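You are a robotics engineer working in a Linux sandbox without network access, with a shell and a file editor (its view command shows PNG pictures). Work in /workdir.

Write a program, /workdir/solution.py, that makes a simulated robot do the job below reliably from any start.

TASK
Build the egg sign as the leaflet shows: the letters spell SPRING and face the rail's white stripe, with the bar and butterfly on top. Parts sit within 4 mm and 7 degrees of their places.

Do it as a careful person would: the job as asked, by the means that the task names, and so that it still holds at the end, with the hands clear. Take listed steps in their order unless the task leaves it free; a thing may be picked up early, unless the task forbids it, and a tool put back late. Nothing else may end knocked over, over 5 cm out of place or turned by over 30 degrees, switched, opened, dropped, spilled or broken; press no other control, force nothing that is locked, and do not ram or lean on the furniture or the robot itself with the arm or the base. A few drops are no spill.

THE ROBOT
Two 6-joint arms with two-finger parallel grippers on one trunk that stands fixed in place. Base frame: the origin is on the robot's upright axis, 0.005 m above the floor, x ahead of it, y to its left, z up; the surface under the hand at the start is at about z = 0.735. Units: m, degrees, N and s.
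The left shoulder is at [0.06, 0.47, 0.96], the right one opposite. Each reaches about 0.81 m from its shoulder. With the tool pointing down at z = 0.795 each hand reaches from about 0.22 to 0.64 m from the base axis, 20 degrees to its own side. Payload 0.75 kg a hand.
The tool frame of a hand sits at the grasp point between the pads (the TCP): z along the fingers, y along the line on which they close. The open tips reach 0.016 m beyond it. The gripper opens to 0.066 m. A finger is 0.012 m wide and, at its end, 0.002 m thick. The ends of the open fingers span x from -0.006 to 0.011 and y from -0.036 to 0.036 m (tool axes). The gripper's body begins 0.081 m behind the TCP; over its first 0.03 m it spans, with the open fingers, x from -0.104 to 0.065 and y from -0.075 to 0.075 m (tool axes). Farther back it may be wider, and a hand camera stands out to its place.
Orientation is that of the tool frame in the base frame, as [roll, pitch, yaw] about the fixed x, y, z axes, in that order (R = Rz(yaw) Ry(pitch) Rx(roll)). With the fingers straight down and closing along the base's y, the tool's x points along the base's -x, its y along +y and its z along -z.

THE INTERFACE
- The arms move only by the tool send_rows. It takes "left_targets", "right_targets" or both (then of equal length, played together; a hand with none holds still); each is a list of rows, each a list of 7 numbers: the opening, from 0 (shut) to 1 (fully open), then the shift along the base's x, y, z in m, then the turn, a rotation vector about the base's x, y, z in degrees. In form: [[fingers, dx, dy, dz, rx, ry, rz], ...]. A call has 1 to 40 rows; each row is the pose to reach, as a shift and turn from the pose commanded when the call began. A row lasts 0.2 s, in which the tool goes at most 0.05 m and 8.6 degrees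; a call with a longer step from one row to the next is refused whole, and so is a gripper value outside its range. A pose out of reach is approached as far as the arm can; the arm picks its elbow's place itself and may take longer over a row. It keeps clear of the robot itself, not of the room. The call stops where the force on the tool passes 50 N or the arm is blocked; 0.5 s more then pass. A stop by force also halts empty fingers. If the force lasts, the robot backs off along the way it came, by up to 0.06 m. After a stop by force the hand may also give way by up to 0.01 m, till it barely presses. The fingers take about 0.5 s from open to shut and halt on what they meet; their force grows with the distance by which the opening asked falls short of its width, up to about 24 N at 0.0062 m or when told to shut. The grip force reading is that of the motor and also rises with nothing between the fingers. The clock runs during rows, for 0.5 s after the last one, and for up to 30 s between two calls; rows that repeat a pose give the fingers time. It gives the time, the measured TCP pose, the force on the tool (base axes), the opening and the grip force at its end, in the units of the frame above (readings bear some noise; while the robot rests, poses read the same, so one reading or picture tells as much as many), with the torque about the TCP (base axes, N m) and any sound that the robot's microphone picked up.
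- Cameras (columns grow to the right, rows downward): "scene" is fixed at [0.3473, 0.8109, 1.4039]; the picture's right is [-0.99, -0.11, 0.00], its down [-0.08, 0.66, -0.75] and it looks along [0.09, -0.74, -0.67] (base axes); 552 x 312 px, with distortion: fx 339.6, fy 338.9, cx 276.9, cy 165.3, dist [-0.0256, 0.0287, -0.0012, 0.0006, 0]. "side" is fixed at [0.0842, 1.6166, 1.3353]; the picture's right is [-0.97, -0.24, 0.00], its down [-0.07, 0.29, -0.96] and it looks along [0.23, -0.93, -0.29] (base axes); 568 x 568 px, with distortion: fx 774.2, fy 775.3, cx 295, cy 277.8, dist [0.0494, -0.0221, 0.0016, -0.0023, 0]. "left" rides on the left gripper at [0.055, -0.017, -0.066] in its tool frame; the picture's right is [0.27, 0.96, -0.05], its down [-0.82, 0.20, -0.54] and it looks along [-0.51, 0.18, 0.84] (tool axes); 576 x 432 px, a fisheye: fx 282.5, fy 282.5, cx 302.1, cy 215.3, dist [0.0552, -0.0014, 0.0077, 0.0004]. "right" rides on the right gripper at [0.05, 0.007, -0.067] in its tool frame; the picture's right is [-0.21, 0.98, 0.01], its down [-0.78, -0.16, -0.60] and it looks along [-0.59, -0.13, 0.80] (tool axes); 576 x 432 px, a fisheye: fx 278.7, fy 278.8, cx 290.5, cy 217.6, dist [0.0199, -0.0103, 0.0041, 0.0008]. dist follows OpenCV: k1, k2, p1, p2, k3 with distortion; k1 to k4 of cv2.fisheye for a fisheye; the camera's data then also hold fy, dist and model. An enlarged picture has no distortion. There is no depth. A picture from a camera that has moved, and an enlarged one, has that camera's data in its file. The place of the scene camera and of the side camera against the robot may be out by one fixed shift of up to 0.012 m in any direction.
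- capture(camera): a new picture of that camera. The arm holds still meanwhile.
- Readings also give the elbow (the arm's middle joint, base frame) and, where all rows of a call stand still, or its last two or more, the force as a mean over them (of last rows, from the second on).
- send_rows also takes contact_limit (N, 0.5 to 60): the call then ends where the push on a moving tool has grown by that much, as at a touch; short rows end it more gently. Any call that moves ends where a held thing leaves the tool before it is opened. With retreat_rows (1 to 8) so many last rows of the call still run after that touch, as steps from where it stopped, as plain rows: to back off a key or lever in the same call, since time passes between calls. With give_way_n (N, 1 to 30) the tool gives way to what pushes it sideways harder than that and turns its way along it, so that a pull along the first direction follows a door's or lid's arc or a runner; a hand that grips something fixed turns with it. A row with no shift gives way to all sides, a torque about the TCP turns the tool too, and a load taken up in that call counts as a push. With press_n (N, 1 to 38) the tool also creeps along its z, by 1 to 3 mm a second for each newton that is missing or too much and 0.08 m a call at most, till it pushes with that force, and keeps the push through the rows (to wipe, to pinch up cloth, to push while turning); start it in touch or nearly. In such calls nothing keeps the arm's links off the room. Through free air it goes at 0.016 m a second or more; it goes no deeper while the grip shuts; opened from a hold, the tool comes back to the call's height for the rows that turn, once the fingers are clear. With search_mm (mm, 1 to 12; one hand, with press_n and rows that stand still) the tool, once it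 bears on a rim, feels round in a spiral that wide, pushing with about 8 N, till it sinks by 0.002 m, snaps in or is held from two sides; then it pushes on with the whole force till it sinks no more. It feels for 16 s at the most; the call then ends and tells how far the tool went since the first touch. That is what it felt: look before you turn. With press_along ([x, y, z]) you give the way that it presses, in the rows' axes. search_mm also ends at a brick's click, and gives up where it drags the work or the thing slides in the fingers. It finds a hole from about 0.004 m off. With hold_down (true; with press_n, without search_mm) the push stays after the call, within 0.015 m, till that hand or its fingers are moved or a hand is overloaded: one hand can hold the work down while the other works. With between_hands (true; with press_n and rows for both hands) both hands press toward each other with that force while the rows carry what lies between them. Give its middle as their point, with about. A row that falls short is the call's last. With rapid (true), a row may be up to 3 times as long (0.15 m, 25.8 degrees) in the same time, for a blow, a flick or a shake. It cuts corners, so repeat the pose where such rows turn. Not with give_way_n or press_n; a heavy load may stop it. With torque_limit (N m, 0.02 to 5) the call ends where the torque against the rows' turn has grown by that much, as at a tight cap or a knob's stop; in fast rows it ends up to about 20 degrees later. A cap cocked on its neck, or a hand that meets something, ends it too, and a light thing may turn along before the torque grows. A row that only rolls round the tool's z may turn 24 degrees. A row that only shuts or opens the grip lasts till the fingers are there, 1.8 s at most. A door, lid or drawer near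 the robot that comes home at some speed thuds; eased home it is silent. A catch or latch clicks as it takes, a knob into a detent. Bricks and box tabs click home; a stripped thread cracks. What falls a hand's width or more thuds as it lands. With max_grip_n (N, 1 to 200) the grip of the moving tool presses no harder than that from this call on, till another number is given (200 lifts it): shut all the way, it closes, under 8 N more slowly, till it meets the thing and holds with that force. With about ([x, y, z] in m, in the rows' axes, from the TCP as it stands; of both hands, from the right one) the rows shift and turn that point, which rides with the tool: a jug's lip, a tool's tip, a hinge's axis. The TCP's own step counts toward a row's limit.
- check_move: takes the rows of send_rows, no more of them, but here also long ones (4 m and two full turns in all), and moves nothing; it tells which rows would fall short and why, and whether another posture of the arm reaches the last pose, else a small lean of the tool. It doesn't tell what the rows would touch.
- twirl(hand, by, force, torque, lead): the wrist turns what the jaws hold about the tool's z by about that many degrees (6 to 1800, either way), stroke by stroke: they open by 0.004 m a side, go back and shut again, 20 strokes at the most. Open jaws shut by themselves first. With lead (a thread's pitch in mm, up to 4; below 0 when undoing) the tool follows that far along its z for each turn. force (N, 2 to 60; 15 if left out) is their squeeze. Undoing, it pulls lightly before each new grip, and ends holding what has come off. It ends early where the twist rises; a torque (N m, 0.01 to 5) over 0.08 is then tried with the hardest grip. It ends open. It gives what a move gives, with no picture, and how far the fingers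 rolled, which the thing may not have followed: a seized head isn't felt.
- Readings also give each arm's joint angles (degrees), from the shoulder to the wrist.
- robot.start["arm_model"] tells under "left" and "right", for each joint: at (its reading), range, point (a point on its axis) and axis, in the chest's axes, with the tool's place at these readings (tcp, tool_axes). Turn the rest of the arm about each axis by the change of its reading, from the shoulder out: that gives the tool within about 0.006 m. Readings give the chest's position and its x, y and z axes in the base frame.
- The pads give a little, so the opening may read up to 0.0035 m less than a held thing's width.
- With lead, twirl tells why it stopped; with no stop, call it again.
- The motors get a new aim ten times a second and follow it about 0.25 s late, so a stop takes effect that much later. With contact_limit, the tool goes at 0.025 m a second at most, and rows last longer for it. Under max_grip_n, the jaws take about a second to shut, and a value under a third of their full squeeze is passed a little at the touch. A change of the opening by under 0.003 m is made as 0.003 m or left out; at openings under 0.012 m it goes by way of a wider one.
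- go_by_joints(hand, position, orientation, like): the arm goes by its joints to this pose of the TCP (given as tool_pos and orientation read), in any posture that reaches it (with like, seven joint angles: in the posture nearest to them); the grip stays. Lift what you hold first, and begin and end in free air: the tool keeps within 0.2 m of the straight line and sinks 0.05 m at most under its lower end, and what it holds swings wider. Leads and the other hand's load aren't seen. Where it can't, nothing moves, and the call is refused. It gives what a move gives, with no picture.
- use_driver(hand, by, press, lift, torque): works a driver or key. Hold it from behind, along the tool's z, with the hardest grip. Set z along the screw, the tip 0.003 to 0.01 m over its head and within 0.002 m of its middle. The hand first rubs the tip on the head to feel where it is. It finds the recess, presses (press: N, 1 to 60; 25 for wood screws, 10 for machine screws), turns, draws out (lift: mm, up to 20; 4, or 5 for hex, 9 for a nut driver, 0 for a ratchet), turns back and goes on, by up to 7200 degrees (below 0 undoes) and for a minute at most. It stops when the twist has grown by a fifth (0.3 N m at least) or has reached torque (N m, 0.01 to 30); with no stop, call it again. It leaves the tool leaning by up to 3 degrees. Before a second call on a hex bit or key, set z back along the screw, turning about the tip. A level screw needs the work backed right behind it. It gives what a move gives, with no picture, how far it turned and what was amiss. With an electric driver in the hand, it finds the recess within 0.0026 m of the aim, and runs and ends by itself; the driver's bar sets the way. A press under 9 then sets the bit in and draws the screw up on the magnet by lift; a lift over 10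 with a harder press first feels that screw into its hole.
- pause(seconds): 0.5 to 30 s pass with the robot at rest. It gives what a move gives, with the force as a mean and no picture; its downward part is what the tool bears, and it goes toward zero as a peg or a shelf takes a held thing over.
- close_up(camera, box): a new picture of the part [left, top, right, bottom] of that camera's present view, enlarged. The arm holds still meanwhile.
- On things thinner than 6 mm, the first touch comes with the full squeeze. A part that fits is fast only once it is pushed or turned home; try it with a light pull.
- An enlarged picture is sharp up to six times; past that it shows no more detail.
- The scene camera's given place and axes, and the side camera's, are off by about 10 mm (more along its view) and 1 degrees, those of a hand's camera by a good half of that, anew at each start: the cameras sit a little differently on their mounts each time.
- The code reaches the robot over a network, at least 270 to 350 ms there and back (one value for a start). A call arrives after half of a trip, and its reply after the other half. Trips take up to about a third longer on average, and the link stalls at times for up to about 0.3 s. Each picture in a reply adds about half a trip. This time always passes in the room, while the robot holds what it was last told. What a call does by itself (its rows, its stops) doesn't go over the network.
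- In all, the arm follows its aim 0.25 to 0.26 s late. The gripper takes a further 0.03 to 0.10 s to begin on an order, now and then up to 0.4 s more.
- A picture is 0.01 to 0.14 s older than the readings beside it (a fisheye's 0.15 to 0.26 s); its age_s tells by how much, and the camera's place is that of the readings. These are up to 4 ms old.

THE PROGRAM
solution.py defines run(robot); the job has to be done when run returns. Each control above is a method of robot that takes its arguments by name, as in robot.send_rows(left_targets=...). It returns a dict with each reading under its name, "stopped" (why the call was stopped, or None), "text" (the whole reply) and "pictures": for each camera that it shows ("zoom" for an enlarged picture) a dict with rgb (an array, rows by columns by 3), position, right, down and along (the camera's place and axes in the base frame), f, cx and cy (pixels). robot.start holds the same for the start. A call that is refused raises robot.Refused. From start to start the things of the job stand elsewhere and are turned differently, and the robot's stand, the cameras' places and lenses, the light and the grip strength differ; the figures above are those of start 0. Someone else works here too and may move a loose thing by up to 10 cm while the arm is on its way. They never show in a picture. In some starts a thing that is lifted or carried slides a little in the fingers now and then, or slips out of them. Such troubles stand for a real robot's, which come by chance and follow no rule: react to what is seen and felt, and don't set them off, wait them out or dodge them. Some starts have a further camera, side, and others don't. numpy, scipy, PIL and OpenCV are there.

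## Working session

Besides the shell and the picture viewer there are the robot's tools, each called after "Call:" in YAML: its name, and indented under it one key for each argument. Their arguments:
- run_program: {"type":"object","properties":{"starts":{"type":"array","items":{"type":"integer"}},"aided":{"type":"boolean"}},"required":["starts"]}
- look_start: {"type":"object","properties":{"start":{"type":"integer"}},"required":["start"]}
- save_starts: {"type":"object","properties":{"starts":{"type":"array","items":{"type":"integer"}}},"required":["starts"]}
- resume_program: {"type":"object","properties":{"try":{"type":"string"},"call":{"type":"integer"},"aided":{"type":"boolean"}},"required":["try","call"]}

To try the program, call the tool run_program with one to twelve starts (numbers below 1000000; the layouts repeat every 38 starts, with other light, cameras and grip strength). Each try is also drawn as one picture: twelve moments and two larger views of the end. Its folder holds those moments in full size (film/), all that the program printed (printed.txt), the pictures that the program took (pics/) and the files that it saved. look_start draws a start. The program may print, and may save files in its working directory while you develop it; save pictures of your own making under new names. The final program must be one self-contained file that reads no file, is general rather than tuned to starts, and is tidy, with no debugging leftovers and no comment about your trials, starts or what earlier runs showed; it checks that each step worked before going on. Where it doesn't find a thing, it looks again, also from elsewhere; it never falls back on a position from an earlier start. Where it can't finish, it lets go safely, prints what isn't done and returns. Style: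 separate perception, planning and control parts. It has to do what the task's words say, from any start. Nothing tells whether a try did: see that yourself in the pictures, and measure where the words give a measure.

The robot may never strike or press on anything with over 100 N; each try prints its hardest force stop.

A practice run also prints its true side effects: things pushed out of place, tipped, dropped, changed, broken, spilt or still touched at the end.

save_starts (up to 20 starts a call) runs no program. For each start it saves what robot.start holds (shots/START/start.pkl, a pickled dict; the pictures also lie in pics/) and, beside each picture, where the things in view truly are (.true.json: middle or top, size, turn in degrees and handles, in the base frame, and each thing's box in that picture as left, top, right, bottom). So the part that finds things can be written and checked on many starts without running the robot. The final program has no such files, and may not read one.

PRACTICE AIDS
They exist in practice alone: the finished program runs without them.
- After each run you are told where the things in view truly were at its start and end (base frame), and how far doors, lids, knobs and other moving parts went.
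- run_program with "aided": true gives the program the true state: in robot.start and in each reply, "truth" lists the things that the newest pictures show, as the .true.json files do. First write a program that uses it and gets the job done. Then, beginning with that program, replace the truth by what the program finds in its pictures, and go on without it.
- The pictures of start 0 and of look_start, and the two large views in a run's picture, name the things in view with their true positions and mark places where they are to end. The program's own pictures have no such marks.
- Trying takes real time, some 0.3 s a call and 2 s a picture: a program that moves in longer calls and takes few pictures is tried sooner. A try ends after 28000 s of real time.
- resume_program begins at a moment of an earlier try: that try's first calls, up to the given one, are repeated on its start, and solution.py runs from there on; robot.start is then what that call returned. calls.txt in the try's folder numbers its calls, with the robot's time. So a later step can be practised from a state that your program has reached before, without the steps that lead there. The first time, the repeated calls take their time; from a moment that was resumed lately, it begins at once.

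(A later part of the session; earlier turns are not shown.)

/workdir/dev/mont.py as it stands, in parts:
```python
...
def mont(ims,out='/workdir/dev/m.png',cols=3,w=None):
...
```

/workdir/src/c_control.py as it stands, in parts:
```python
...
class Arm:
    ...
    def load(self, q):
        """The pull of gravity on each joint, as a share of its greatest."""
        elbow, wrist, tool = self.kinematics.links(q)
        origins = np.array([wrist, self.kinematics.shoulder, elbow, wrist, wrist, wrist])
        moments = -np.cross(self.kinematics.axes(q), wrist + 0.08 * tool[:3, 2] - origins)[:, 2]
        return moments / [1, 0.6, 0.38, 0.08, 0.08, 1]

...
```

```bash
cd /workdir; cat src/d_fit.py; cat dev/dv.py dev/mont.py dev/tab.py
```

```text
# ====================================================================== perception: pictures and edges

# Each paint: log(red / green), log(blue / green), the spread of these, and its least and most
# brightness against the table's.
PAINTS = {
    'brown': (0.40, -0.42, 0.20, 0.10, 0.75),
    'pine': (0.24, -0.58, 0.22, 0.18, 1.10),
    'white': (0.02, -0.06, 0.14, 0.25, 1.60),
    'black': (0.00, 0.00, 0.25, 0.00, 0.42),
    'pink': (0.48, 0.10, 0.20, 0.15, 1.30),
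    'yellow': (0.14, -0.90, 0.28, 0.15, 1.30),
    'blue': (-0.42, 0.28, 0.24, 0.15, 1.30),
    'green': (-0.32, -0.34, 0.22, 0.15, 1.30),
    'purple': (0.22, 0.44, 0.22, 0.15, 1.30),
    'orange': (0.48, -0.62, 0.24, 0.15, 1.30),
    'any': (0.00, 0.00, 9.00, 0.10, 1.60),
}


def sample(image, pixels):
    flat = np.asarray(pixels, np.float32).reshape(-1, 2)
    width = 1024
    grid = np.resize(flat, (len(flat) // width + 1, width, 2))
    values = cv2.remap(image, grid, None, cv2.INTER_LINEAR, borderMode=cv2.BORDER_REPLICATE)
    return values.reshape(-1, *image.shape[2:])[:len(flat)].reshape(*np.shape(pixels)[:-1], *image.shape[2:])


def chroma(colours):
    logs = np.log(colours + 0.02)
    return np.stack([logs[..., 0] - logs[..., 1], logs[..., 2] - logs[..., 1]], -1)


def likeness(colours, paint):
    """From 0 to 1; `paint` is a row of PAINTS, or an array of rows."""
    paint = np.asarray(paint, np.float32)
    off = ((chroma(colours) - paint[..., :2]) ** 2).sum(-1) / paint[..., 2] ** 2
    light = colours.mean(-1)
    beyond = np.maximum(np.maximum(paint[..., 3] / (light + 1e-3), light / paint[..., 4]) - 1, 0)
    return 1 / (1 + off ** 2 / 2 + (5 * beyond) ** 2)


def table_colour(rgb):
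    """The colour of the light, nearly grey surface that fills most of a wide picture."""
    colours = cv2.resize(rgb, None, fx=0.2, fy=0.2, interpolation=cv2.INTER_AREA).reshape(-1, 3).astype(float)
    least = colours.min(1)
    return np.median(colours[least >= np.percentile(least, 85)], axis=0)


class View:
    """A picture with its lens and the frame of its camera. Colours are given against the table's."""

    def __init__(self, picture, camera, white=None):
        rgb = np.ascontiguousarray(picture['rgb'])
        self.white = table_colour(rgb) if white is None else white
        self.image = cv2.GaussianBlur((rgb / self.white).astype(np.float32), (0, 0), 0.7)
        self.camera = camera
        self.size = np.array(rgb.shape[1::-1])
        self.focal = np.array([picture['f'], picture.get('fy', picture['f'])])
        self.centre = np.array([picture['cx'], picture['cy']])
        self.fisheye = picture.get('model') == 'fisheye'
        self.angles = np.linspace(0, 1.5 if self.fisheye else 1.1, 1500)
        k = picture.get('dist', np.zeros(5))
        if self.fisheye:
            self.radii = self.angles * np.polyval([k[3], k[2], k[1], k[0], 1], self.angles ** 2)
        else:
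            self.radii = np.tan(self.angles) * np.polyval([k[1], k[0], 1], np.tan(self.angles) ** 2)
        self.covers = []

    def project(self, points):
        local = carry(inverse(self.camera.pose), points)
        radius = np.interp(np.arctan2(norm(local[..., :2]), local[..., 2]), self.angles, self.radii)
        return unit(local[..., :2]) * radius[..., None] * self.focal + self.centre

    def rays(self, pixels):
        """In the camera's axes."""
        flat = (np.asarray(pixels) - self.centre) / self.focal
        angle = np.interp(norm(flat), self.radii, self.angles)[..., None]
        return np.concatenate([unit(flat) * np.sin(angle), np.cos(angle)], -1)

    def contains(self, pixels, border=4):
        inside = ((pixels >= border) & (pixels < self.size - border)).all(-1)
        if self.fisheye:
            inside &= norm(pixels - self.size / 2) < 0.5 * self.size[0]
        return inside

    def sees(self, points, bodies, owner=None):
        """Which points are in the picture and hidden neither by these bodies nor by the hands."""
        seen = self.contains(self.project(points))
        for body in dict.fromkeys([*bodies, *self.covers]):
            back = inverse(body.drawing)
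            margin = -0.1 if body is owner else 0.8
            seen[seen] = ~body.shape.hides(carry(back, self.camera.position), carry(back, points[seen]), margin)
        return seen


class Outline:
    """The edges of one body that one view should show, and where it does show them."""

    def __init__(self, view, body, others, spacing=5.0):
        self.view, self.body = view, body
        eye = carry(inverse(body.drawing), view.camera.position)
        edges = body.shape.edges(eye, spacing / view.focal[0])
        seen = view.sees(carry(body.drawing, edges[0]), [body, *others], body)
        self.points, self.tangents, self.away, self.shade, paints = (column[seen] for column in edges)
        self.paints = np.array([PAINTS[paint] for paint in paints], np.float32).reshape(-1, 5)
        distance = norm(self.points - eye).mean() if len(self) else np.inf
        self.blur = max(1.0, 0.25 * view.focal[0] / distance)
        self.project()

    def __len__(self):
        return len(self.points)

    def project(self):
        points = [self.points, self.points + self.tangents * 0.1, self.points + self.away * 0.1]
        self.pixels, ahead, aside = self.view.project(carry(self.body.drawing, points))
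        self.along = unit(ahead - self.pixels)
        normals = self.along[:, ::-1] * (1, -1)
        self.normals = normals * np.sign((normals * (aside - self.pixels)).sum(1))[:, None]

    def strength(self, inner, outer, some=slice(None)):
        """How much pairs of colours, (..., edge point, 3), look like the two sides of these edges."""
        change = (outer - inner) / (0.15 + (outer + inner).mean(-1, keepdims=True) / 2)
        lighter = change.mean(-1)
        contrast = np.sqrt(lighter ** 2 + 2 * ((change - lighter[..., None]) ** 2).sum(-1))
        contrast = np.where(self.shade[some] == 0, contrast, np.maximum(lighter * self.shade[some], 0))
        return contrast ** 2 / (contrast ** 2 + 0.02) * likeness(inner, self.paints[some])

    def note(self, pixels, along, weights):
        """Keeps where the edges were found, as the planes through them and the camera."""
        self.planes = unit(np.cross(self.view.rays(pixels - along), self.view.rays(pixels + along)))
        self.weights = weights

    def locate(self, reach):
        """Seeks the outline as a whole, shifted by up to `reach` pixels and turned a little."""
        step = max(1.5, reach / 15)
        steps = np.arange(-(reach // step), reach // step + 1) * step
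        offsets = np.stack(np.meshgrid(steps, steps), -1).reshape(-1, 2)
        offsets = offsets[norm(offsets) <= reach]
        some = slice(None, None, len(self) // 90 + 1)
        middle = self.pixels.mean(0)
        most = 0.6 * reach / self.view.focal[0]
        count = int(most * norm(self.pixels - middle).mean() / step / 1.5 + 0.5)
        options = []
        for angle in np.arange(-count, count + 1) * most / (count + 0.5):
            rotation = turn(Z * angle)[:2, :2].T
            pixels = (self.pixels - middle) @ rotation + middle
            gap = max(2.0, 0.8 * step) * self.normals[some]
            sides = [sample(self.view.image, pixels[some] + offsets[:, None] + side * gap) for side in (-1, 1)]
            score = self.strength(*sides, some).mean(1) * (1 - 0.2 * (norm(offsets) / reach) ** 2)
            options.append((score.max(), pixels + offsets[score.argmax()], self.along @ rotation))
        score, pixels, along = max(options, key=lambda option: option[0])
        self.note(pixels, along, np.full(len(self), score ** 2))

    def match(self, reach):
        """Seeks each edge point by itself, within `reach` pixels."""
        steps = np.arange(-int(reach) - 4, int(reach) + 5)
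        lines = self.pixels + steps[:, None, None] * self.normals
        colours = sum(sample(self.view.image, lines + k * self.along) for k in (-1.2, 0, 1.2)) / 3
        slope = norm(colours[2:] - colours[:-2])
        before, here, after = slope[1:-3], slope[2:-2], slope[3:-1]
        strength = self.strength((colours[:-6] + colours[1:-5]) / 2, (colours[5:-1] + colours[6:]) / 2)
        strength = strength * ((here >= before) & (here > after))
        steep = np.sqrt(here / (here.max(0) + 1e-9))
        best = (strength * steep * np.exp(-0.7 * (steps[3:-3, None] / reach) ** 2)).argmax(0), np.arange(len(self))
        fine = 0.5 * (after - before)[best] / np.maximum((2 * here - before - after)[best], 1e-9)
        self.offsets = steps[3:-3][best[0]] + np.clip(fine, -0.5, 0.5)
        weights = np.where(strength[best] > 0.12, strength[best], 0)
        self.note(self.pixels + self.offsets[:, None] * self.normals, self.along, weights)

    def agreement(self):
        """Which edge points the picture shows where they should be."""
        tolerance = 1.5 * self.blur
        self.project()
        self.match(tolerance + 1)
        return (self.weights > 0) & (np.abs(self.offsets) < tolerance)

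    def relative_pose(self):
        return (inverse(self.view.camera.pose) @ self.body.drawing)[:3].ravel()

    def equations(self):
        """The matrix that turns the relative pose into the misses, in pixels."""
        distance = norm(carry(self.body.drawing, self.points) - self.view.camera.position)
        rows = self.planes[:, :, None] * np.c_[self.points, np.ones(len(self))][:, None, :]
        return rows.reshape(-1, 12) * (self.view.focal[0] / distance)[:, None]


class Belief:
    """All that perception estimates (calibration, scale, poses), with its joint covariance.
    Each fit to new pictures is one step of an iterated Kalman filter."""

    def __init__(self):
        self.sizes = {}
        self.covariance = np.zeros((0, 0))

    def places(self):
        ends = np.cumsum(list(self.sizes.values()))
        return {unknown: np.arange(end - size, end) for (unknown, size), end in zip(self.sizes.items(), ends)}

    def drop(self, unknown):
        if unknown in self.sizes:
            place = self.places()[unknown]
            self.covariance = np.delete(np.delete(self.covariance, place, 0), place, 1)
            del self.sizes[unknown]

    def doubt(self, unknown, spread):
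        """Adds to the uncertainty of something, or begins to estimate it."""
        if unknown not in self.sizes:
            self.sizes[unknown] = len(spread)
            self.covariance = np.pad(self.covariance, (0, len(spread)))
        more = np.zeros(len(self.covariance))
        more[self.places()[unknown]] = np.square(spread)
        self.covariance = self.covariance + np.diag(more)

    def renew(self, unknown, spread):
        self.drop(unknown)
        self.doubt(unknown, spread)

    def spread(self, unknown):
        return np.sqrt(np.maximum(self.covariance.diagonal()[self.places()[unknown]], 0))

    def snapshot(self):
        return {unknown: unknown.state for unknown in self.sizes}, dict(self.sizes), self.covariance

    def restore(self, snapshot):
        for unknown, state in snapshot[0].items():
            unknown.state = state
        self.sizes, self.covariance = dict(snapshot[1]), snapshot[2]

    def slopes(self, outlines):
        """How the outlines' relative poses change with each estimated number."""
        def relative_poses(unknown, step):
            state = unknown.state
            unknown.step_from(state, step)
            result = np.array([outline.relative_pose() for outline in touched])
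            unknown.state = state
            return result

        now = np.array([outline.relative_pose() for outline in outlines])
        slopes = np.zeros((len(outlines), 12, len(self.covariance)))
        for unknown, place in self.places().items():
            touched = outlines
            changed = np.flatnonzero(norm(relative_poses(unknown, np.full(len(place), 1e-3)) - now) > 1e-10)
            touched = [outlines[k] for k in changed]
            for column, step in zip(place, 1e-5 * np.eye(len(place)) if touched else []):
                slopes[changed, :, column] = (relative_poses(unknown, step) - now[changed]) / 1e-5
        return slopes


class Fit:
    """Moves a belief so that each body lies on its edges in its view."""

    def __init__(self, belief, pairs, others):
        self.belief, self.pairs, self.others = belief, pairs, others
        self.start = belief.snapshot()[0]
        variances, axes = np.linalg.eigh(belief.covariance)
        self.root = axes * np.sqrt(np.maximum(variances, 0))
        self.values = np.zeros(len(variances))
        self.normal = np.eye(len(variances))
        self.outlines = {}

    def run(self):
        if not self.draw():
            return self
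        reach = self.reaches()
        rough = {pair: max(2.0, min(reach[pair], 110) / 12) for pair, outline in self.outlines.items()
                 if reach[pair] > 7 and len(outline) >= 25}
        for pair in rough:
            self.outlines[pair].locate(min(reach[pair], 110))
        if rough:
            self.adjust(rough)
            self.adjust(rough)
            if not self.draw():
                return self
        reach = {pair: np.clip(pixels + 2 * rough.get(pair, 0), 4, 22) for pair, pixels in self.reaches().items()}
        for stage in range(6):
            if stage == 3 and not self.draw():
                break
            reach = {pair: max(2.5, reach.get(pair, 4) * (0.6 if stage else 1)) for pair in self.outlines}
            for pair, outline in self.outlines.items():
                outline.project()
                outline.match(reach[pair])
            self.adjust({pair: max(0.4 * pixels, self.outlines[pair].blur) for pair, pixels in reach.items()})
        self.belief.covariance = self.root @ np.linalg.solve(self.normal, self.root.T)
        return self

    def draw(self):
        outlines = {pair: Outline(*pair, self.others) for pair in self.pairs}
        self.outlines = {pair: outline for pair, outline in outlines.items() if len(outline) > 3}
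        if self.outlines:
            self.slopes = dict(zip(self.outlines, self.belief.slopes(list(self.outlines.values())) @ self.root))
        return bool(self.outlines)

    def reaches(self):
        """How many pixels from where it is expected each outline may lie."""
        root = np.linalg.cholesky(inverse(self.normal))
        result = {}
        for pair, outline in self.outlines.items():
            outline.note(outline.pixels, outline.along, None)
            result[pair] = 2.5 * np.percentile(norm(outline.equations() @ (self.slopes[pair] @ root)), 85)
        return result

    def adjust(self, tolerances):
        """One robust least-squares step toward the edges that were found."""
        outlines = [self.outlines[pair] for pair in tolerances]
        rows = [outline.equations() for outline in outlines]
        misses = [row @ outline.relative_pose() for row, outline in zip(rows, outlines)]
        step = np.zeros(len(self.values))
        for wider in (30, 8, 3, 1.5, 1, 1):
            self.normal, pull = np.eye(len(step)), self.values.copy()
            for (pair, tolerance), outline, row, miss in zip(tolerances.items(), outlines, rows, misses):
                slope = self.slopes[pair]
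                left = (miss + row @ (slope @ step)) / (wider * tolerance)
                weighted = row.T * (outline.weights / (1 + left ** 2) ** 2 / (1.5 * tolerance) ** 2)
                self.normal += slope.T @ (weighted @ row) @ slope
                pull += slope.T @ (weighted @ miss)
            step = -np.linalg.solve(self.normal, pull)
        self.values += step
        change = self.root @ self.values
        for unknown, place in self.belief.places().items():
            unknown.step_from(self.start[unknown], change[place])

    def agreement(self, body, view=None):
        """The share of a body's edge points that are where they should be, and how many were looked at."""
        hits = [outline.agreement() for (seen_in, seen), outline in self.outlines.items()
                if seen is body and view in (None, seen_in)]
        count = sum(map(len, hits))
        return sum(map(np.sum, hits)) / max(count, 1), count

# dev: load the source parts into one namespace, drawing helpers
import glob,sys,pickle,time,json
sys.path.insert(0,'/workdir/dev')
for _f in sorted(glob.glob('/workdir/src/*.py')): exec(compile(open(_f).read(),_f,'exec'),globals())
from mont import mont
from tab import things
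np.set_printoptions(precision=3,suppress=True,linewidth=200)
def draw(view,bodies,others=(),k=1):
    im=np.ascontiguousarray(np.clip(view.image*200,0,255).astype(np.uint8)[...,::-1]); im=cv2.resize(im,None,fx=k,fy=k,interpolation=cv2.INTER_CUBIC)
    for b in bodies:
        o=Outline(view,b,others or bodies)
        if not len(o): continue
        for p,a in zip(o.pixels,o.agreement()): cv2.circle(im,tuple((((p+.5)*k-.5)*8).astype(int)),8,(0,255,0) if a else (0,0,255),-1,cv2.LINE_AA,3)
    return im
def truthpose(t): return flat_pose(*t['centre'][:2],t['yaw']*DEG,t['foot_top_z'][0])
def edge_report(outlines,minn=30,lim=.1):
    """mean offset of each model line over many fitted views, in drawing mm"""
    by={}
    for o in outlines:
        o.project();o.match(7); sh=o.body.shape; a,b=sh._table[:2]
        T=inverse(o.view.camera.pose)@o.body.pose; m=o.planes@T[:3,:3]; r=(o.planes*carry(T,o.points)).sum(1)
        d=norm(o.points[:,None]-a)+norm(o.points[:,None]-b)-norm(a-b); idx=d.argmin(1)
        for i in np.flatnonzero((o.weights>.2)&(d.min(1)<1e-7)): by.setdefault((o.body.name,idx[i]),(sh,[]))[1].append(np.r_[m[i],-r[i]/sh.mm])
    for (n,i),(sh,v) in sorted(by.items()):
        v=np.array(v)
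        if len(v)<minn: continue
        x=np.zeros(3)
        for s in (3,2,1,.5,.4,.4):
            w=1/(1+((v[:,:3]@x-v[:,3])/s)**2)**2; x=np.linalg.solve(v[:,:3].T@(v[:,:3]*w[:,None])+np.eye(3)*.01*w.sum(),v[:,:3].T@(w*v[:,3]))
        if norm(x)>lim: print(n,(sh._table[0][i]/sh.mm).round(1),(sh._table[1][i]/sh.mm).round(1),len(v),'%.2f'%w.mean(),x.round(2))
import cv2,sys,numpy as np
def mont(ims,out='/workdir/dev/m.png',cols=3,w=None):
    ims=[cv2.imread(i) if isinstance(i,str) else i for i in ims]
    ims=[i if i.ndim==3 else cv2.cvtColor(i,cv2.COLOR_GRAY2BGR) for i in ims]
    if w: ims=[cv2.resize(i,(w,int(i.shape[0]*w/i.shape[1])),interpolation=cv2.INTER_AREA if w<i.shape[1] else cv2.INTER_CUBIC) for i in ims]
    W=max(i.shape[1] for i in ims); rows=[]
    for k in range(0,len(ims),cols):
        r=ims[k:k+cols]; H=max(i.shape[0] for i in r)
        c=np.zeros((H,W*cols,3),np.uint8)
        for j,i in enumerate(r): c[:i.shape[0],j*W:j*W+i.shape[1]]=i
        rows.append(c)
    cv2.imwrite(out,np.vstack(rows))
if __name__=='__main__':
    mont(sys.argv[3:],cols=int(sys.argv[1]),w=int(sys.argv[2]))
import json,glob,pickle,numpy as np
def things(s):
    out={}
    for f in sorted(glob.glob(f'/workdir/shots/{s}/pics/*.true.json')):
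        for t in json.load(open(f))['things']:
            out[(t['name'],tuple(t['centre']))]=t
    return list(out.values())
if __name__=='__main__':
  for s in range(38):
    T=things(s); d=pickle.load(open(f'shots/{s}/start.pkl','rb'))
    def g(n): return [t for t in T if t['name']==n]
    f=lambda l:' '.join('%.3f %.3f %4d'%(t['centre'][0],t['centre'][1],t['yaw']) for t in l)
    r=g('slotted sign rail')[0]; z=r['foot_top_z'][0]
    b=g('top bar')
    print(s,('rail '+f([r])+' LB '+f(g('letter board'))+' SB '+f(g('spindle board'))+' bar '+f(b)) if s>20 else '',r['size'][0],[(t['size'],t['tilt'],np.round(np.array(t['foot_top_z'])-z,3).tolist()) for t in b],len(g('letter egg')),set(t['tilt'] for t in T if t['name']!='top bar'))
```

```bash
cd /workdir; cat solution.py; cat dev/xl.py; cat dev/t2.py; ls runs/009_start3 runs/009_start3/pics | head -60
```

```text
import sys; sys.path.insert(0,'/workdir/dev')
from dv import *
import xl
def run(robot):
    x=xl.X(robot); st=robot.start; h='right'
    K=Kinematics(st['arm_model'][h],pose(np.transpose(st['chest axes']),st['chest position']))
    c=[K.solve(xl.readT(st,h))[0]]; rec=[]
    def go(q,n=1,hold=0,tag='',smooth=False):
        f=np.minimum(np.arange(1,n+hold+1)/n,1)
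        if smooth: f=(1-np.cos(f*np.pi))/2
        T0=K.tool(c[0]); rows=[np.r_[1,difference(T,T0)*[1,1,1,1/DEG,1/DEG,1/DEG]] for T in K.tool(c[0]+f[:,None]*(q-c[0]))]
        o=x.rows(h,rows); c[0]=q; rec.append((tag,q,K.solve(xl.readT(o,h))[0],xl.readq(o,h),o[h+'_force']))
    x.move('left',[.3,.45,1.08])
    q=K.solve(shift(.45,-.15,.93)@tool_down(.3,.25))[0]; go(q,15,smooth=True); I=np.eye(6)*DEG
    for j in(0,1,2):
        go(c[0]+I[j]*2.5,8)
        for i in range(24): go(c[0]+I[j]*.06,tag=f'tiny{j}')
        for i in range(12): go(c[0]+I[j]*.3,6,3,tag=f'slow{j}')
        for i in range(12): go(c[0]-I[j]*.3,6,3,tag=f'back{j}')
    rng=np.random.default_rng(0)
    for i in range(40): go(q+rng.uniform(-1,1,6)*[8,4,8,15,10,30]*DEG,14,tag='smooth',smooth=True)
    pickle.dump(rec,open('rec.pkl','wb'))
# helpers for exploring programs
import numpy as np, pickle, cv2, time
from scipy.spatial.transform import Rotation as Rot
np.set_printoptions(precision=4,suppress=True,linewidth=200)
def down(yaw, pitch=0):
    return Rot.from_euler('z',yaw,degrees=True)*Rot.from_euler('y',-pitch,degrees=True)*Rot.from_matrix(np.diag([-1.,1,-1]))
def proj(p,X):
    R=np.array([p['right'],p['down'],p['along']]); c=(np.atleast_2d(X)-p['position'])@R.T
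    x=c[:,:2]/c[:,2:]; r=np.linalg.norm(x,axis=1,keepdims=True)
    if p.get('model')=='fisheye':
        t=np.arctan(r);k=p['dist']; x=x/r*t*(1+k[0]*t**2+k[1]*t**4+k[2]*t**6+k[3]*t**8)
    elif 'dist' in p:
        k=p['dist']; x=x*(1+k[0]*r**2+k[1]*r**4)
    return x*[p['f'],p.get('fy',p['f'])]+[p['cx'],p['cy']]
class X:
    def __init__(s,robot):
        s.r=robot; s.s=robot.start; s.o=robot.start; s.log=[]; s.g={'left':1,'right':1}; s.truth=s.s.get('truth')
        s.cmd={h:list(s.pose(h)) for h in('left','right')}; s.pics=dict(s.s['pictures'])
    def pose(s,h): return np.array(s.o[h+'_tool_pos']),Rot.from_euler('xyz',s.o[h+'_orientation'],degrees=True)
    def T(s,n): return [t for t in s.truth if t['name']==n]
    def rows(s,h,rows,**k):
        s.o=s.r.send_rows(**{h+'_targets':[[float(v) for v in r] for r in rows]},**k)
        if s.o['stopped']: print('STOP',s.o['stopped'])
        return s.o
    def move(s,h,p=None,R=None,g=None,step=.03,hold=0,**k):
        p=s.cmd[h][0] if p is None else np.array(p,float); R=s.cmd[h][1] if R is None else R
        if g is not None: s.g[h]=g
        d=p-s.cmd[h][0]; r=(R*s.cmd[h][1].inv()).as_rotvec(degrees=True)
        n=int(max(np.linalg.norm(d)/step,np.linalg.norm(r)/8))+1
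        s.rows(h,[[s.g[h],*(d*min(i,n)/n),*(r*min(i,n)/n)] for i in range(1,n+1+hold)],**k)
        s.cmd[h]=[p,R]; q,Q=s.pose(h)
        print(h,'cmd',p,'err',((q-p)*1e3).round(1),(Q*R.inv()).as_rotvec(degrees=True).round(1),'F',s.o[h+'_force'],'open',s.o[h+'_opening'],s.o[h+'_finger_force'],s.o['clock'])
    def keep(s,o,c,tag):
        p=list(o['pictures'].values())[0]; s.truth=o.get('truth')
        s.log.append(dict(tag=tag,cam=c,pic=p,truth=s.truth,read={k:v for k,v in s.o.items() if k not in('pictures','truth')})); return p
    def cap(s,c,tag=''):
        s.pics[c]=s.keep(s.r.capture(camera=c),c,tag); return s.pics[c]
    def zoombox(s,c,b,tag=''): return s.keep(s.r.close_up(camera=c,box=[float(v) for v in b]),c,tag)
    def zoom(s,c,P,size,tag=''):
        p=s.pics[c]; u=proj(p,P)[0]; w=size/2*p['f']/np.linalg.norm(P-p['position']); H,W=p['rgb'].shape[:2]
        try: return s.zoombox(c,[max(0,u[0]-w),max(0,u[1]-w),min(W,u[0]+w),min(H,u[1]+w)],tag)
        except s.r.Refused as e: print('refused',e)
    def save(s): pickle.dump(s.log,open('log.pkl','wb'))
J6=[0,1,3,4,5,6]
def T4(R,p):
    T=np.eye(4);T[:3,:3]=R;T[:3,3]=p;return T
class Kin:
    def __init__(s,start,h):
        m=start['arm_model'][h]; c=np.array(start['chest position'])
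        s.q0=np.array(m['at'])[J6]; s.pt=np.array(m['point'])[J6]+c; a=np.array(m['axis'])[J6]; s.ax=a/np.linalg.norm(a,axis=1,keepdims=True)
        s.T0=T4(Rot.from_matrix(np.array(m['tool_axes']).T).as_matrix(),np.array(m['tcp'])+c)
    def fk(s,q,jac=False):
        T=np.eye(4);A=[];P=[]
        Rs=Rot.from_rotvec(s.ax*np.radians(q-s.q0)[:,None]).as_matrix()
        for i in range(6):
            A.append(T[:3,:3]@s.ax[i]);P.append(T[:3,:3]@s.pt[i]+T[:3,3])
            T=T@T4(Rs[i],s.pt[i]-Rs[i]@s.pt[i])
        T=T@s.T0
        if jac: A=np.array(A); return T,np.vstack([np.cross(A,T[:3,3]-np.array(P)).T,A.T])
        return T
    def ik(s,G,q):
        q=np.array(q,float)
        for _ in range(30):
            T,J=s.fk(q,True); e=np.r_[G[:3,3]-T[:3,3],Rot.from_matrix(G[:3,:3]@T[:3,:3].T).as_rotvec()]
            q+=np.degrees(np.linalg.solve(J.T@J+1e-6*np.eye(6),J.T@e))
            if np.abs(e).max()<1e-7:break
        return q
def readT(o,h): return T4(Rot.from_euler('xyz',o[h+'_orientation'],degrees=True).as_matrix(),o[h+'_tool_pos'])
def readq(o,h): return np.array(o[h+'_joint angles'])[J6]
from dv import *
from xl import readT,readq,Kin
from scipy.optimize import least_squares
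res=pickle.load(open('res8.pkl','rb')); st=pickle.load(open('../shots/0/start.pkl','rb')); K=Kin(st,'left')
D=[(l['tag'],K.ik(readT(l['read'],'left'),readq(l['read'],'left')),C,inverse(readT(l['read'],'left'))@camera_pose(l['pic'])) for l,C,ag in res if l['tag']!='z' and ag[0]>.9]
M=np.array([np.r_[d[3][:3,3]/MM,rotation_vector(inverse(D[0][3])@d[3])/DEG] for d in D]); print('mount',M.mean(0),M.std(0))
M0=D[0][3].copy(); M0[:3,3]=M.mean(0)[:3]*MM
def grav(q):
    # moments of unit masses at the elbow, wrist and hand about each joint
    T,J=K.fk(q,True); out=[]
    for back,side in((.2,0),(.1,0),(.1,-.1)):
        r=T[:3,:3]@[side,0,-back]; out.append(-(J[:3].T+np.cross(J[3:].T,r))[:,2])
    return np.array(out)
G=[grav(d[1]) for d in D]
def model(x,i,mode):
    q=D[i][1]+x[:6]; g=G[i]
    if mode>=1: q=q+np.r_[0,x[16]*g[0,1]/.5,x[17]*g[0,2]/.3,x[18]*g[1,3]/.1,x[19]*g[1,4]/.1,0]
    if mode>=2: q=q+x[20:26]*(D[i][1]-[40,30,70,0,80,40])/60
    T=K.fk(q)@M0@from_twist(np.r_[x[6:9]*MM,x[9:12]*DEG])
    c=shift(.473,.08,.75); return c@from_twist(np.r_[x[12:15]*MM,0,0,x[15]*DEG])@inverse(c)@T
sig=np.r_[[5]*6,[5]*3,[.5]*3,[.4]*4,[3]*4,[2]*6]
R=[i for i,d in enumerate(D) if d[0]=='rand']
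def err(x,i,mode):
    d=difference(D[i][2]@inverse(M0)@shift(z=.06),model(x,i,mode)@inverse(M0)@shift(z=.06)); return np.r_[d[:3]/MM,d[3:]/DEG]
for mode in(0,1,2):
    r=least_squares(lambda x:np.r_[np.concatenate([err(x,i,mode)*[1,1,1,3,3,3] for i in R]),x/sig],np.zeros(26),loss='soft_l1')
    print(mode,r.x.round(2),'\n rms',np.std([err(r.x,i,mode) for i in R],0))
for j in range(6):
    I=[i for i,d in enumerate(D) if d[0]==f'j{j}']; E=np.array([err(r.x,i,2) for i in I]); print(j,np.array([D[i][1][j] for i in I]).round(1)); print((E.T).round(1)[[0,1,2,5]].tolist())
runs/009_start3:
calls.txt
film
film.png
log.pkl
pics
printed.txt
rec.pkl
solution.py

runs/009_start3/pics:
000_left.json
000_left.png
000_right.json
000_right.png
000_scene.json
000_scene.png
000_side.json
000_side.png
009_right.json
009_right.png
011_right.json
011_right.png
015_right.json
015_right.png
019_right.json
019_right.png
027_right.json
027_right.png
028_zoom.json
028_zoom.png
035_right.json
035_right.png
036_zoom.json
036_zoom.png
045_right.json
045_right.png
046_zoom.json
046_zoom.png
053_right.json
053_right.png
054_zoom.json
054_zoom.png
059_right.json
059_right.png
060_zoom.json
060_zoom.png
068_right.json
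068_right.png
069_zoom.json
069_zoom.png
075_right.json
075_right.png
076_zoom.json
076_zoom.png
081_right.json
081_right.png
083_zoom.json
083_zoom.png
089_right.json
```

View /workdir/start0/pics/000_scene.png

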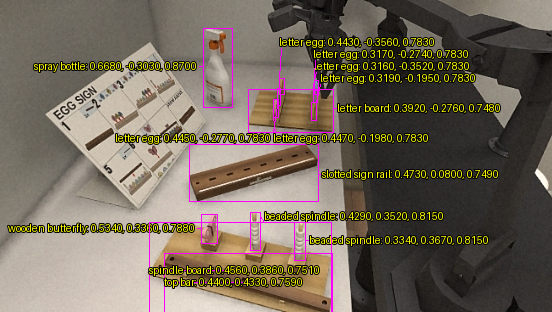

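```bash
cd /workdir/dev; cat ../runs/009_start3/solution.py; cat > v1.py <<'E'
from dv import *
L=pickle.load(open('../runs/009_start3/log.pkl','rb'))
print([(i,l['tag'],l['cam'][0]) for i,l in enumerate(L)])
mont([l['pic']['rgb'][...,::-1] for l in L if l['tag']=='survey'],cols=4,w=480)
E
python v1.py
```

```text
import sys; sys.path.insert(0,'/workdir/dev')
from dv import *
import xl
def run(robot):
    x=xl.X(robot); st=robot.start; TR={}
    for t in st['truth']: TR.setdefault(t['name'],[]).append(t)
    K={h:Kinematics(st['arm_model'][h],pose(np.transpose(st['chest axes']),st['chest position'])) for h in('left','right')}
    cq={h:K[h].solve(xl.readT(st,h))[0] for h in K}; rec=[]
    def go(h,q,g=1,hold=0,tag=''):
        n=int(np.abs(q-cq[h]).sum()/(6.5*DEG)+np.abs(q-cq[h])[:3].max()/(12*DEG))+1; Q=np.linspace(cq[h],q,n+1)[1:]; Q=np.r_[Q,[q]*hold] if hold else Q
        for i in range(0,len(Q),22):
            T0=K[h].tool(cq[h]); rows=[np.r_[g,difference(T,T0)*[1,1,1,1/DEG,1/DEG,1/DEG]] for T in K[h].tool(Q[i:i+22])]
            r0=K[h].solve(xl.readT(x.o,h))[0]; t=time.time(); o=x.rows(h,rows); cq[h]=Q[i:i+22][-1]
            rec.append((tag,h,cq[h],r0,K[h].solve(xl.readT(o,h))[0],time.time()-t,len(rows),o[h+'_force']))
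            ex=[a for a in o['text'].split('\n') if not a.startswith(('clock','left_','right_','chest')) and 'joints allow' not in a]
            if ex: print(ex)
    def ok(h,T):
        q,sp=K[h].solve(T); return q if sp>.02 and (q>K[h].low+.1).all() and (q<K[h].high-.08).all() else None
    rng=np.random.default_rng(1); park=lambda h:go(h,ok(h,shift(.3,.5 if h=='left' else -.5,1.1)@tool_down(0)))
    park('left');park('right')
    for h,sg in(('right',-1),('left',1)):
        for px,py,pz,yaw in((.36,.32,1.1,0),(.33,.12,1.08,-25),(.48,.35,1.08,-80),(.45,.25,1.05,70)):
            q=ok(h,shift(px,py*sg,pz)@tool_down(yaw*sg*DEG,5*DEG))
            if q is None: print('no',h,px,py);continue
            go(h,q); t=time.time(); x.cap(h,'survey'); tc=time.time()-t
        E=TR.get('letter egg',[]); targets=E+TR['slotted sign rail']*3 if h=='right' else TR.get('beaded spindle',[])*2+TR.get('wooden butterfly',[])*3+TR.get('top bar',[])*2+TR['slotted sign rail']*2
        for t in targets:
            c=np.array(t['centre'])
            for k in range(2000):
                T=tool_down(rng.uniform(-np.pi,np.pi),rng.uniform(-20,30)*DEG,rng.uniform(-15,15)*DEG); T[:3,3]=c-T[:3,:3]@[-.35,0,.93]*rng.uniform(.09,.2+k*1e-4)
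                q=ok(h,T)
                if q is not None and T[2,3]>(.93 if h=='left' or 'rail' in t['name'] else .88) and T[0,3]>.27 and abs(T[1,3])<.42 and T[0,3]<.58: break
            else: continue
            up=lambda q:q-np.array([0,14,0,0,0,0])*DEG
            go(h,up(cq[h]));go(h,up(q));go(h,q,g=rng.choice([1,.6,.3]),hold=3); x.cap(h,'near'); x.zoom(h,c,.17 if t['name'][0] in 'bts' else .1,'z')
        go(h,up(cq[h]));park(h)
    print('capture time',tc)
    h='right'; q=ok(h,shift(.45,-.15,.93)@tool_down(.3,.25)); go(h,q)
    for i in range(14): go(h,q,tag='still1')
    for i in range(6): go(h,q,hold=6,tag='still7')
    for i in range(3): x.o=robot.pause(seconds=2); print(x.o['right_tool_pos'])
    x.zoombox(h,[0,0,576,432],'full')
    pickle.dump(rec,open('rec.pkl','wb')); x.save()
[(0, 'survey', 'r'), (1, 'survey', 'r'), (2, 'survey', 'r'), (3, 'survey', 'r'), (4, 'near', 'r'), (5, 'z', 'r'), (6, 'near', 'r'), (7, 'z', 'r'), (8, 'near', 'r'), (9, 'z', 'r'), (10, 'near', 'r'), (11, 'z', 'r'), (12, 'near', 'r'), (13, 'z', 'r'), (14, 'near', 'r'), (15, 'z', 'r'), (16, 'near', 'r'), (17, 'z', 'r'), (18, 'near', 'r'), (19, 'z', 'r'), (20, 'near', 'r'), (21, 'z', 'r'), (22, 'survey', 'l'), (23, 'survey', 'l'), (24, 'survey', 'l'), (25, 'survey', 'l'), (26, 'near', 'l'), (27, 'z', 'l'), (28, 'near', 'l'), (29, 'z', 'l'), (30, 'near', 'l'), (31, 'z', 'l'), (32, 'near', 'l'), (33, 'z', 'l'), (34, 'near', 'l'), (35, 'z', 'l'), (36, 'near', 'l'), (37, 'z', 'l'), (38, 'near', 'l'), (39, 'z', 'l'), (40, 'near', 'l'), (41, 'z', 'l'), (42, 'near', 'l'), (43, 'z', 'l'), (44, 'near', 'l'), (45, 'z', 'l'), (46, 'near', 'l'), (47, 'z', 'l'), (48, 'full', 'r')]
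```

View /workdir/dev/m.png

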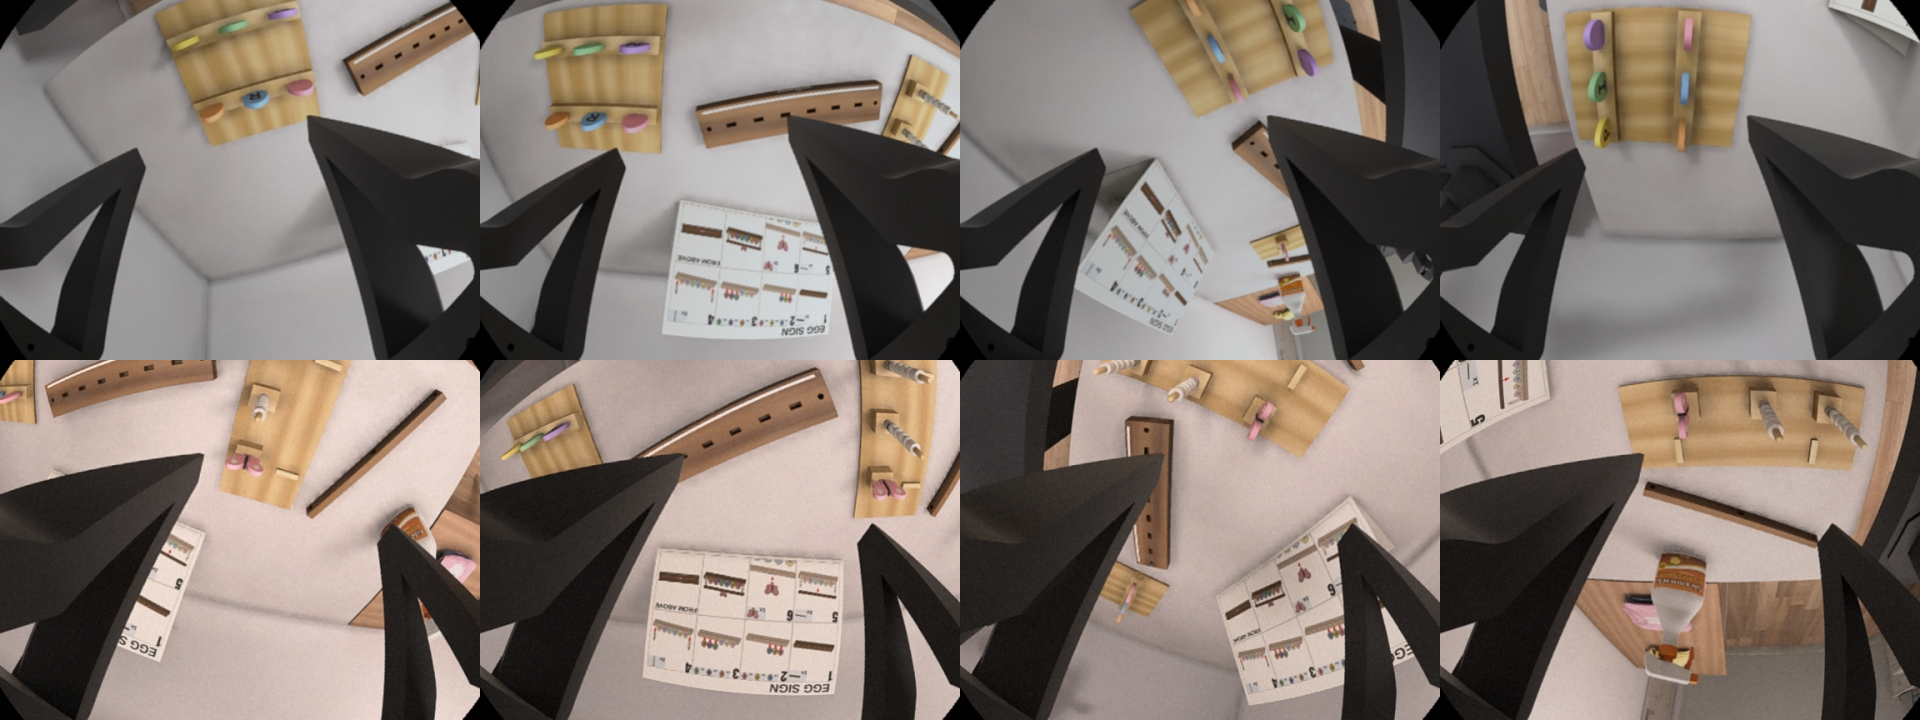

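```bash
cd /workdir/dev; cat > v1.py <<'E'
from dv import *
L=pickle.load(open('../runs/009_start3/log.pkl','rb'))
mont([l['pic']['rgb'][...,::-1] for l in L if l['tag']=='z'],cols=5,w=380)
E
python v1.py
```

```text
(no output)
```

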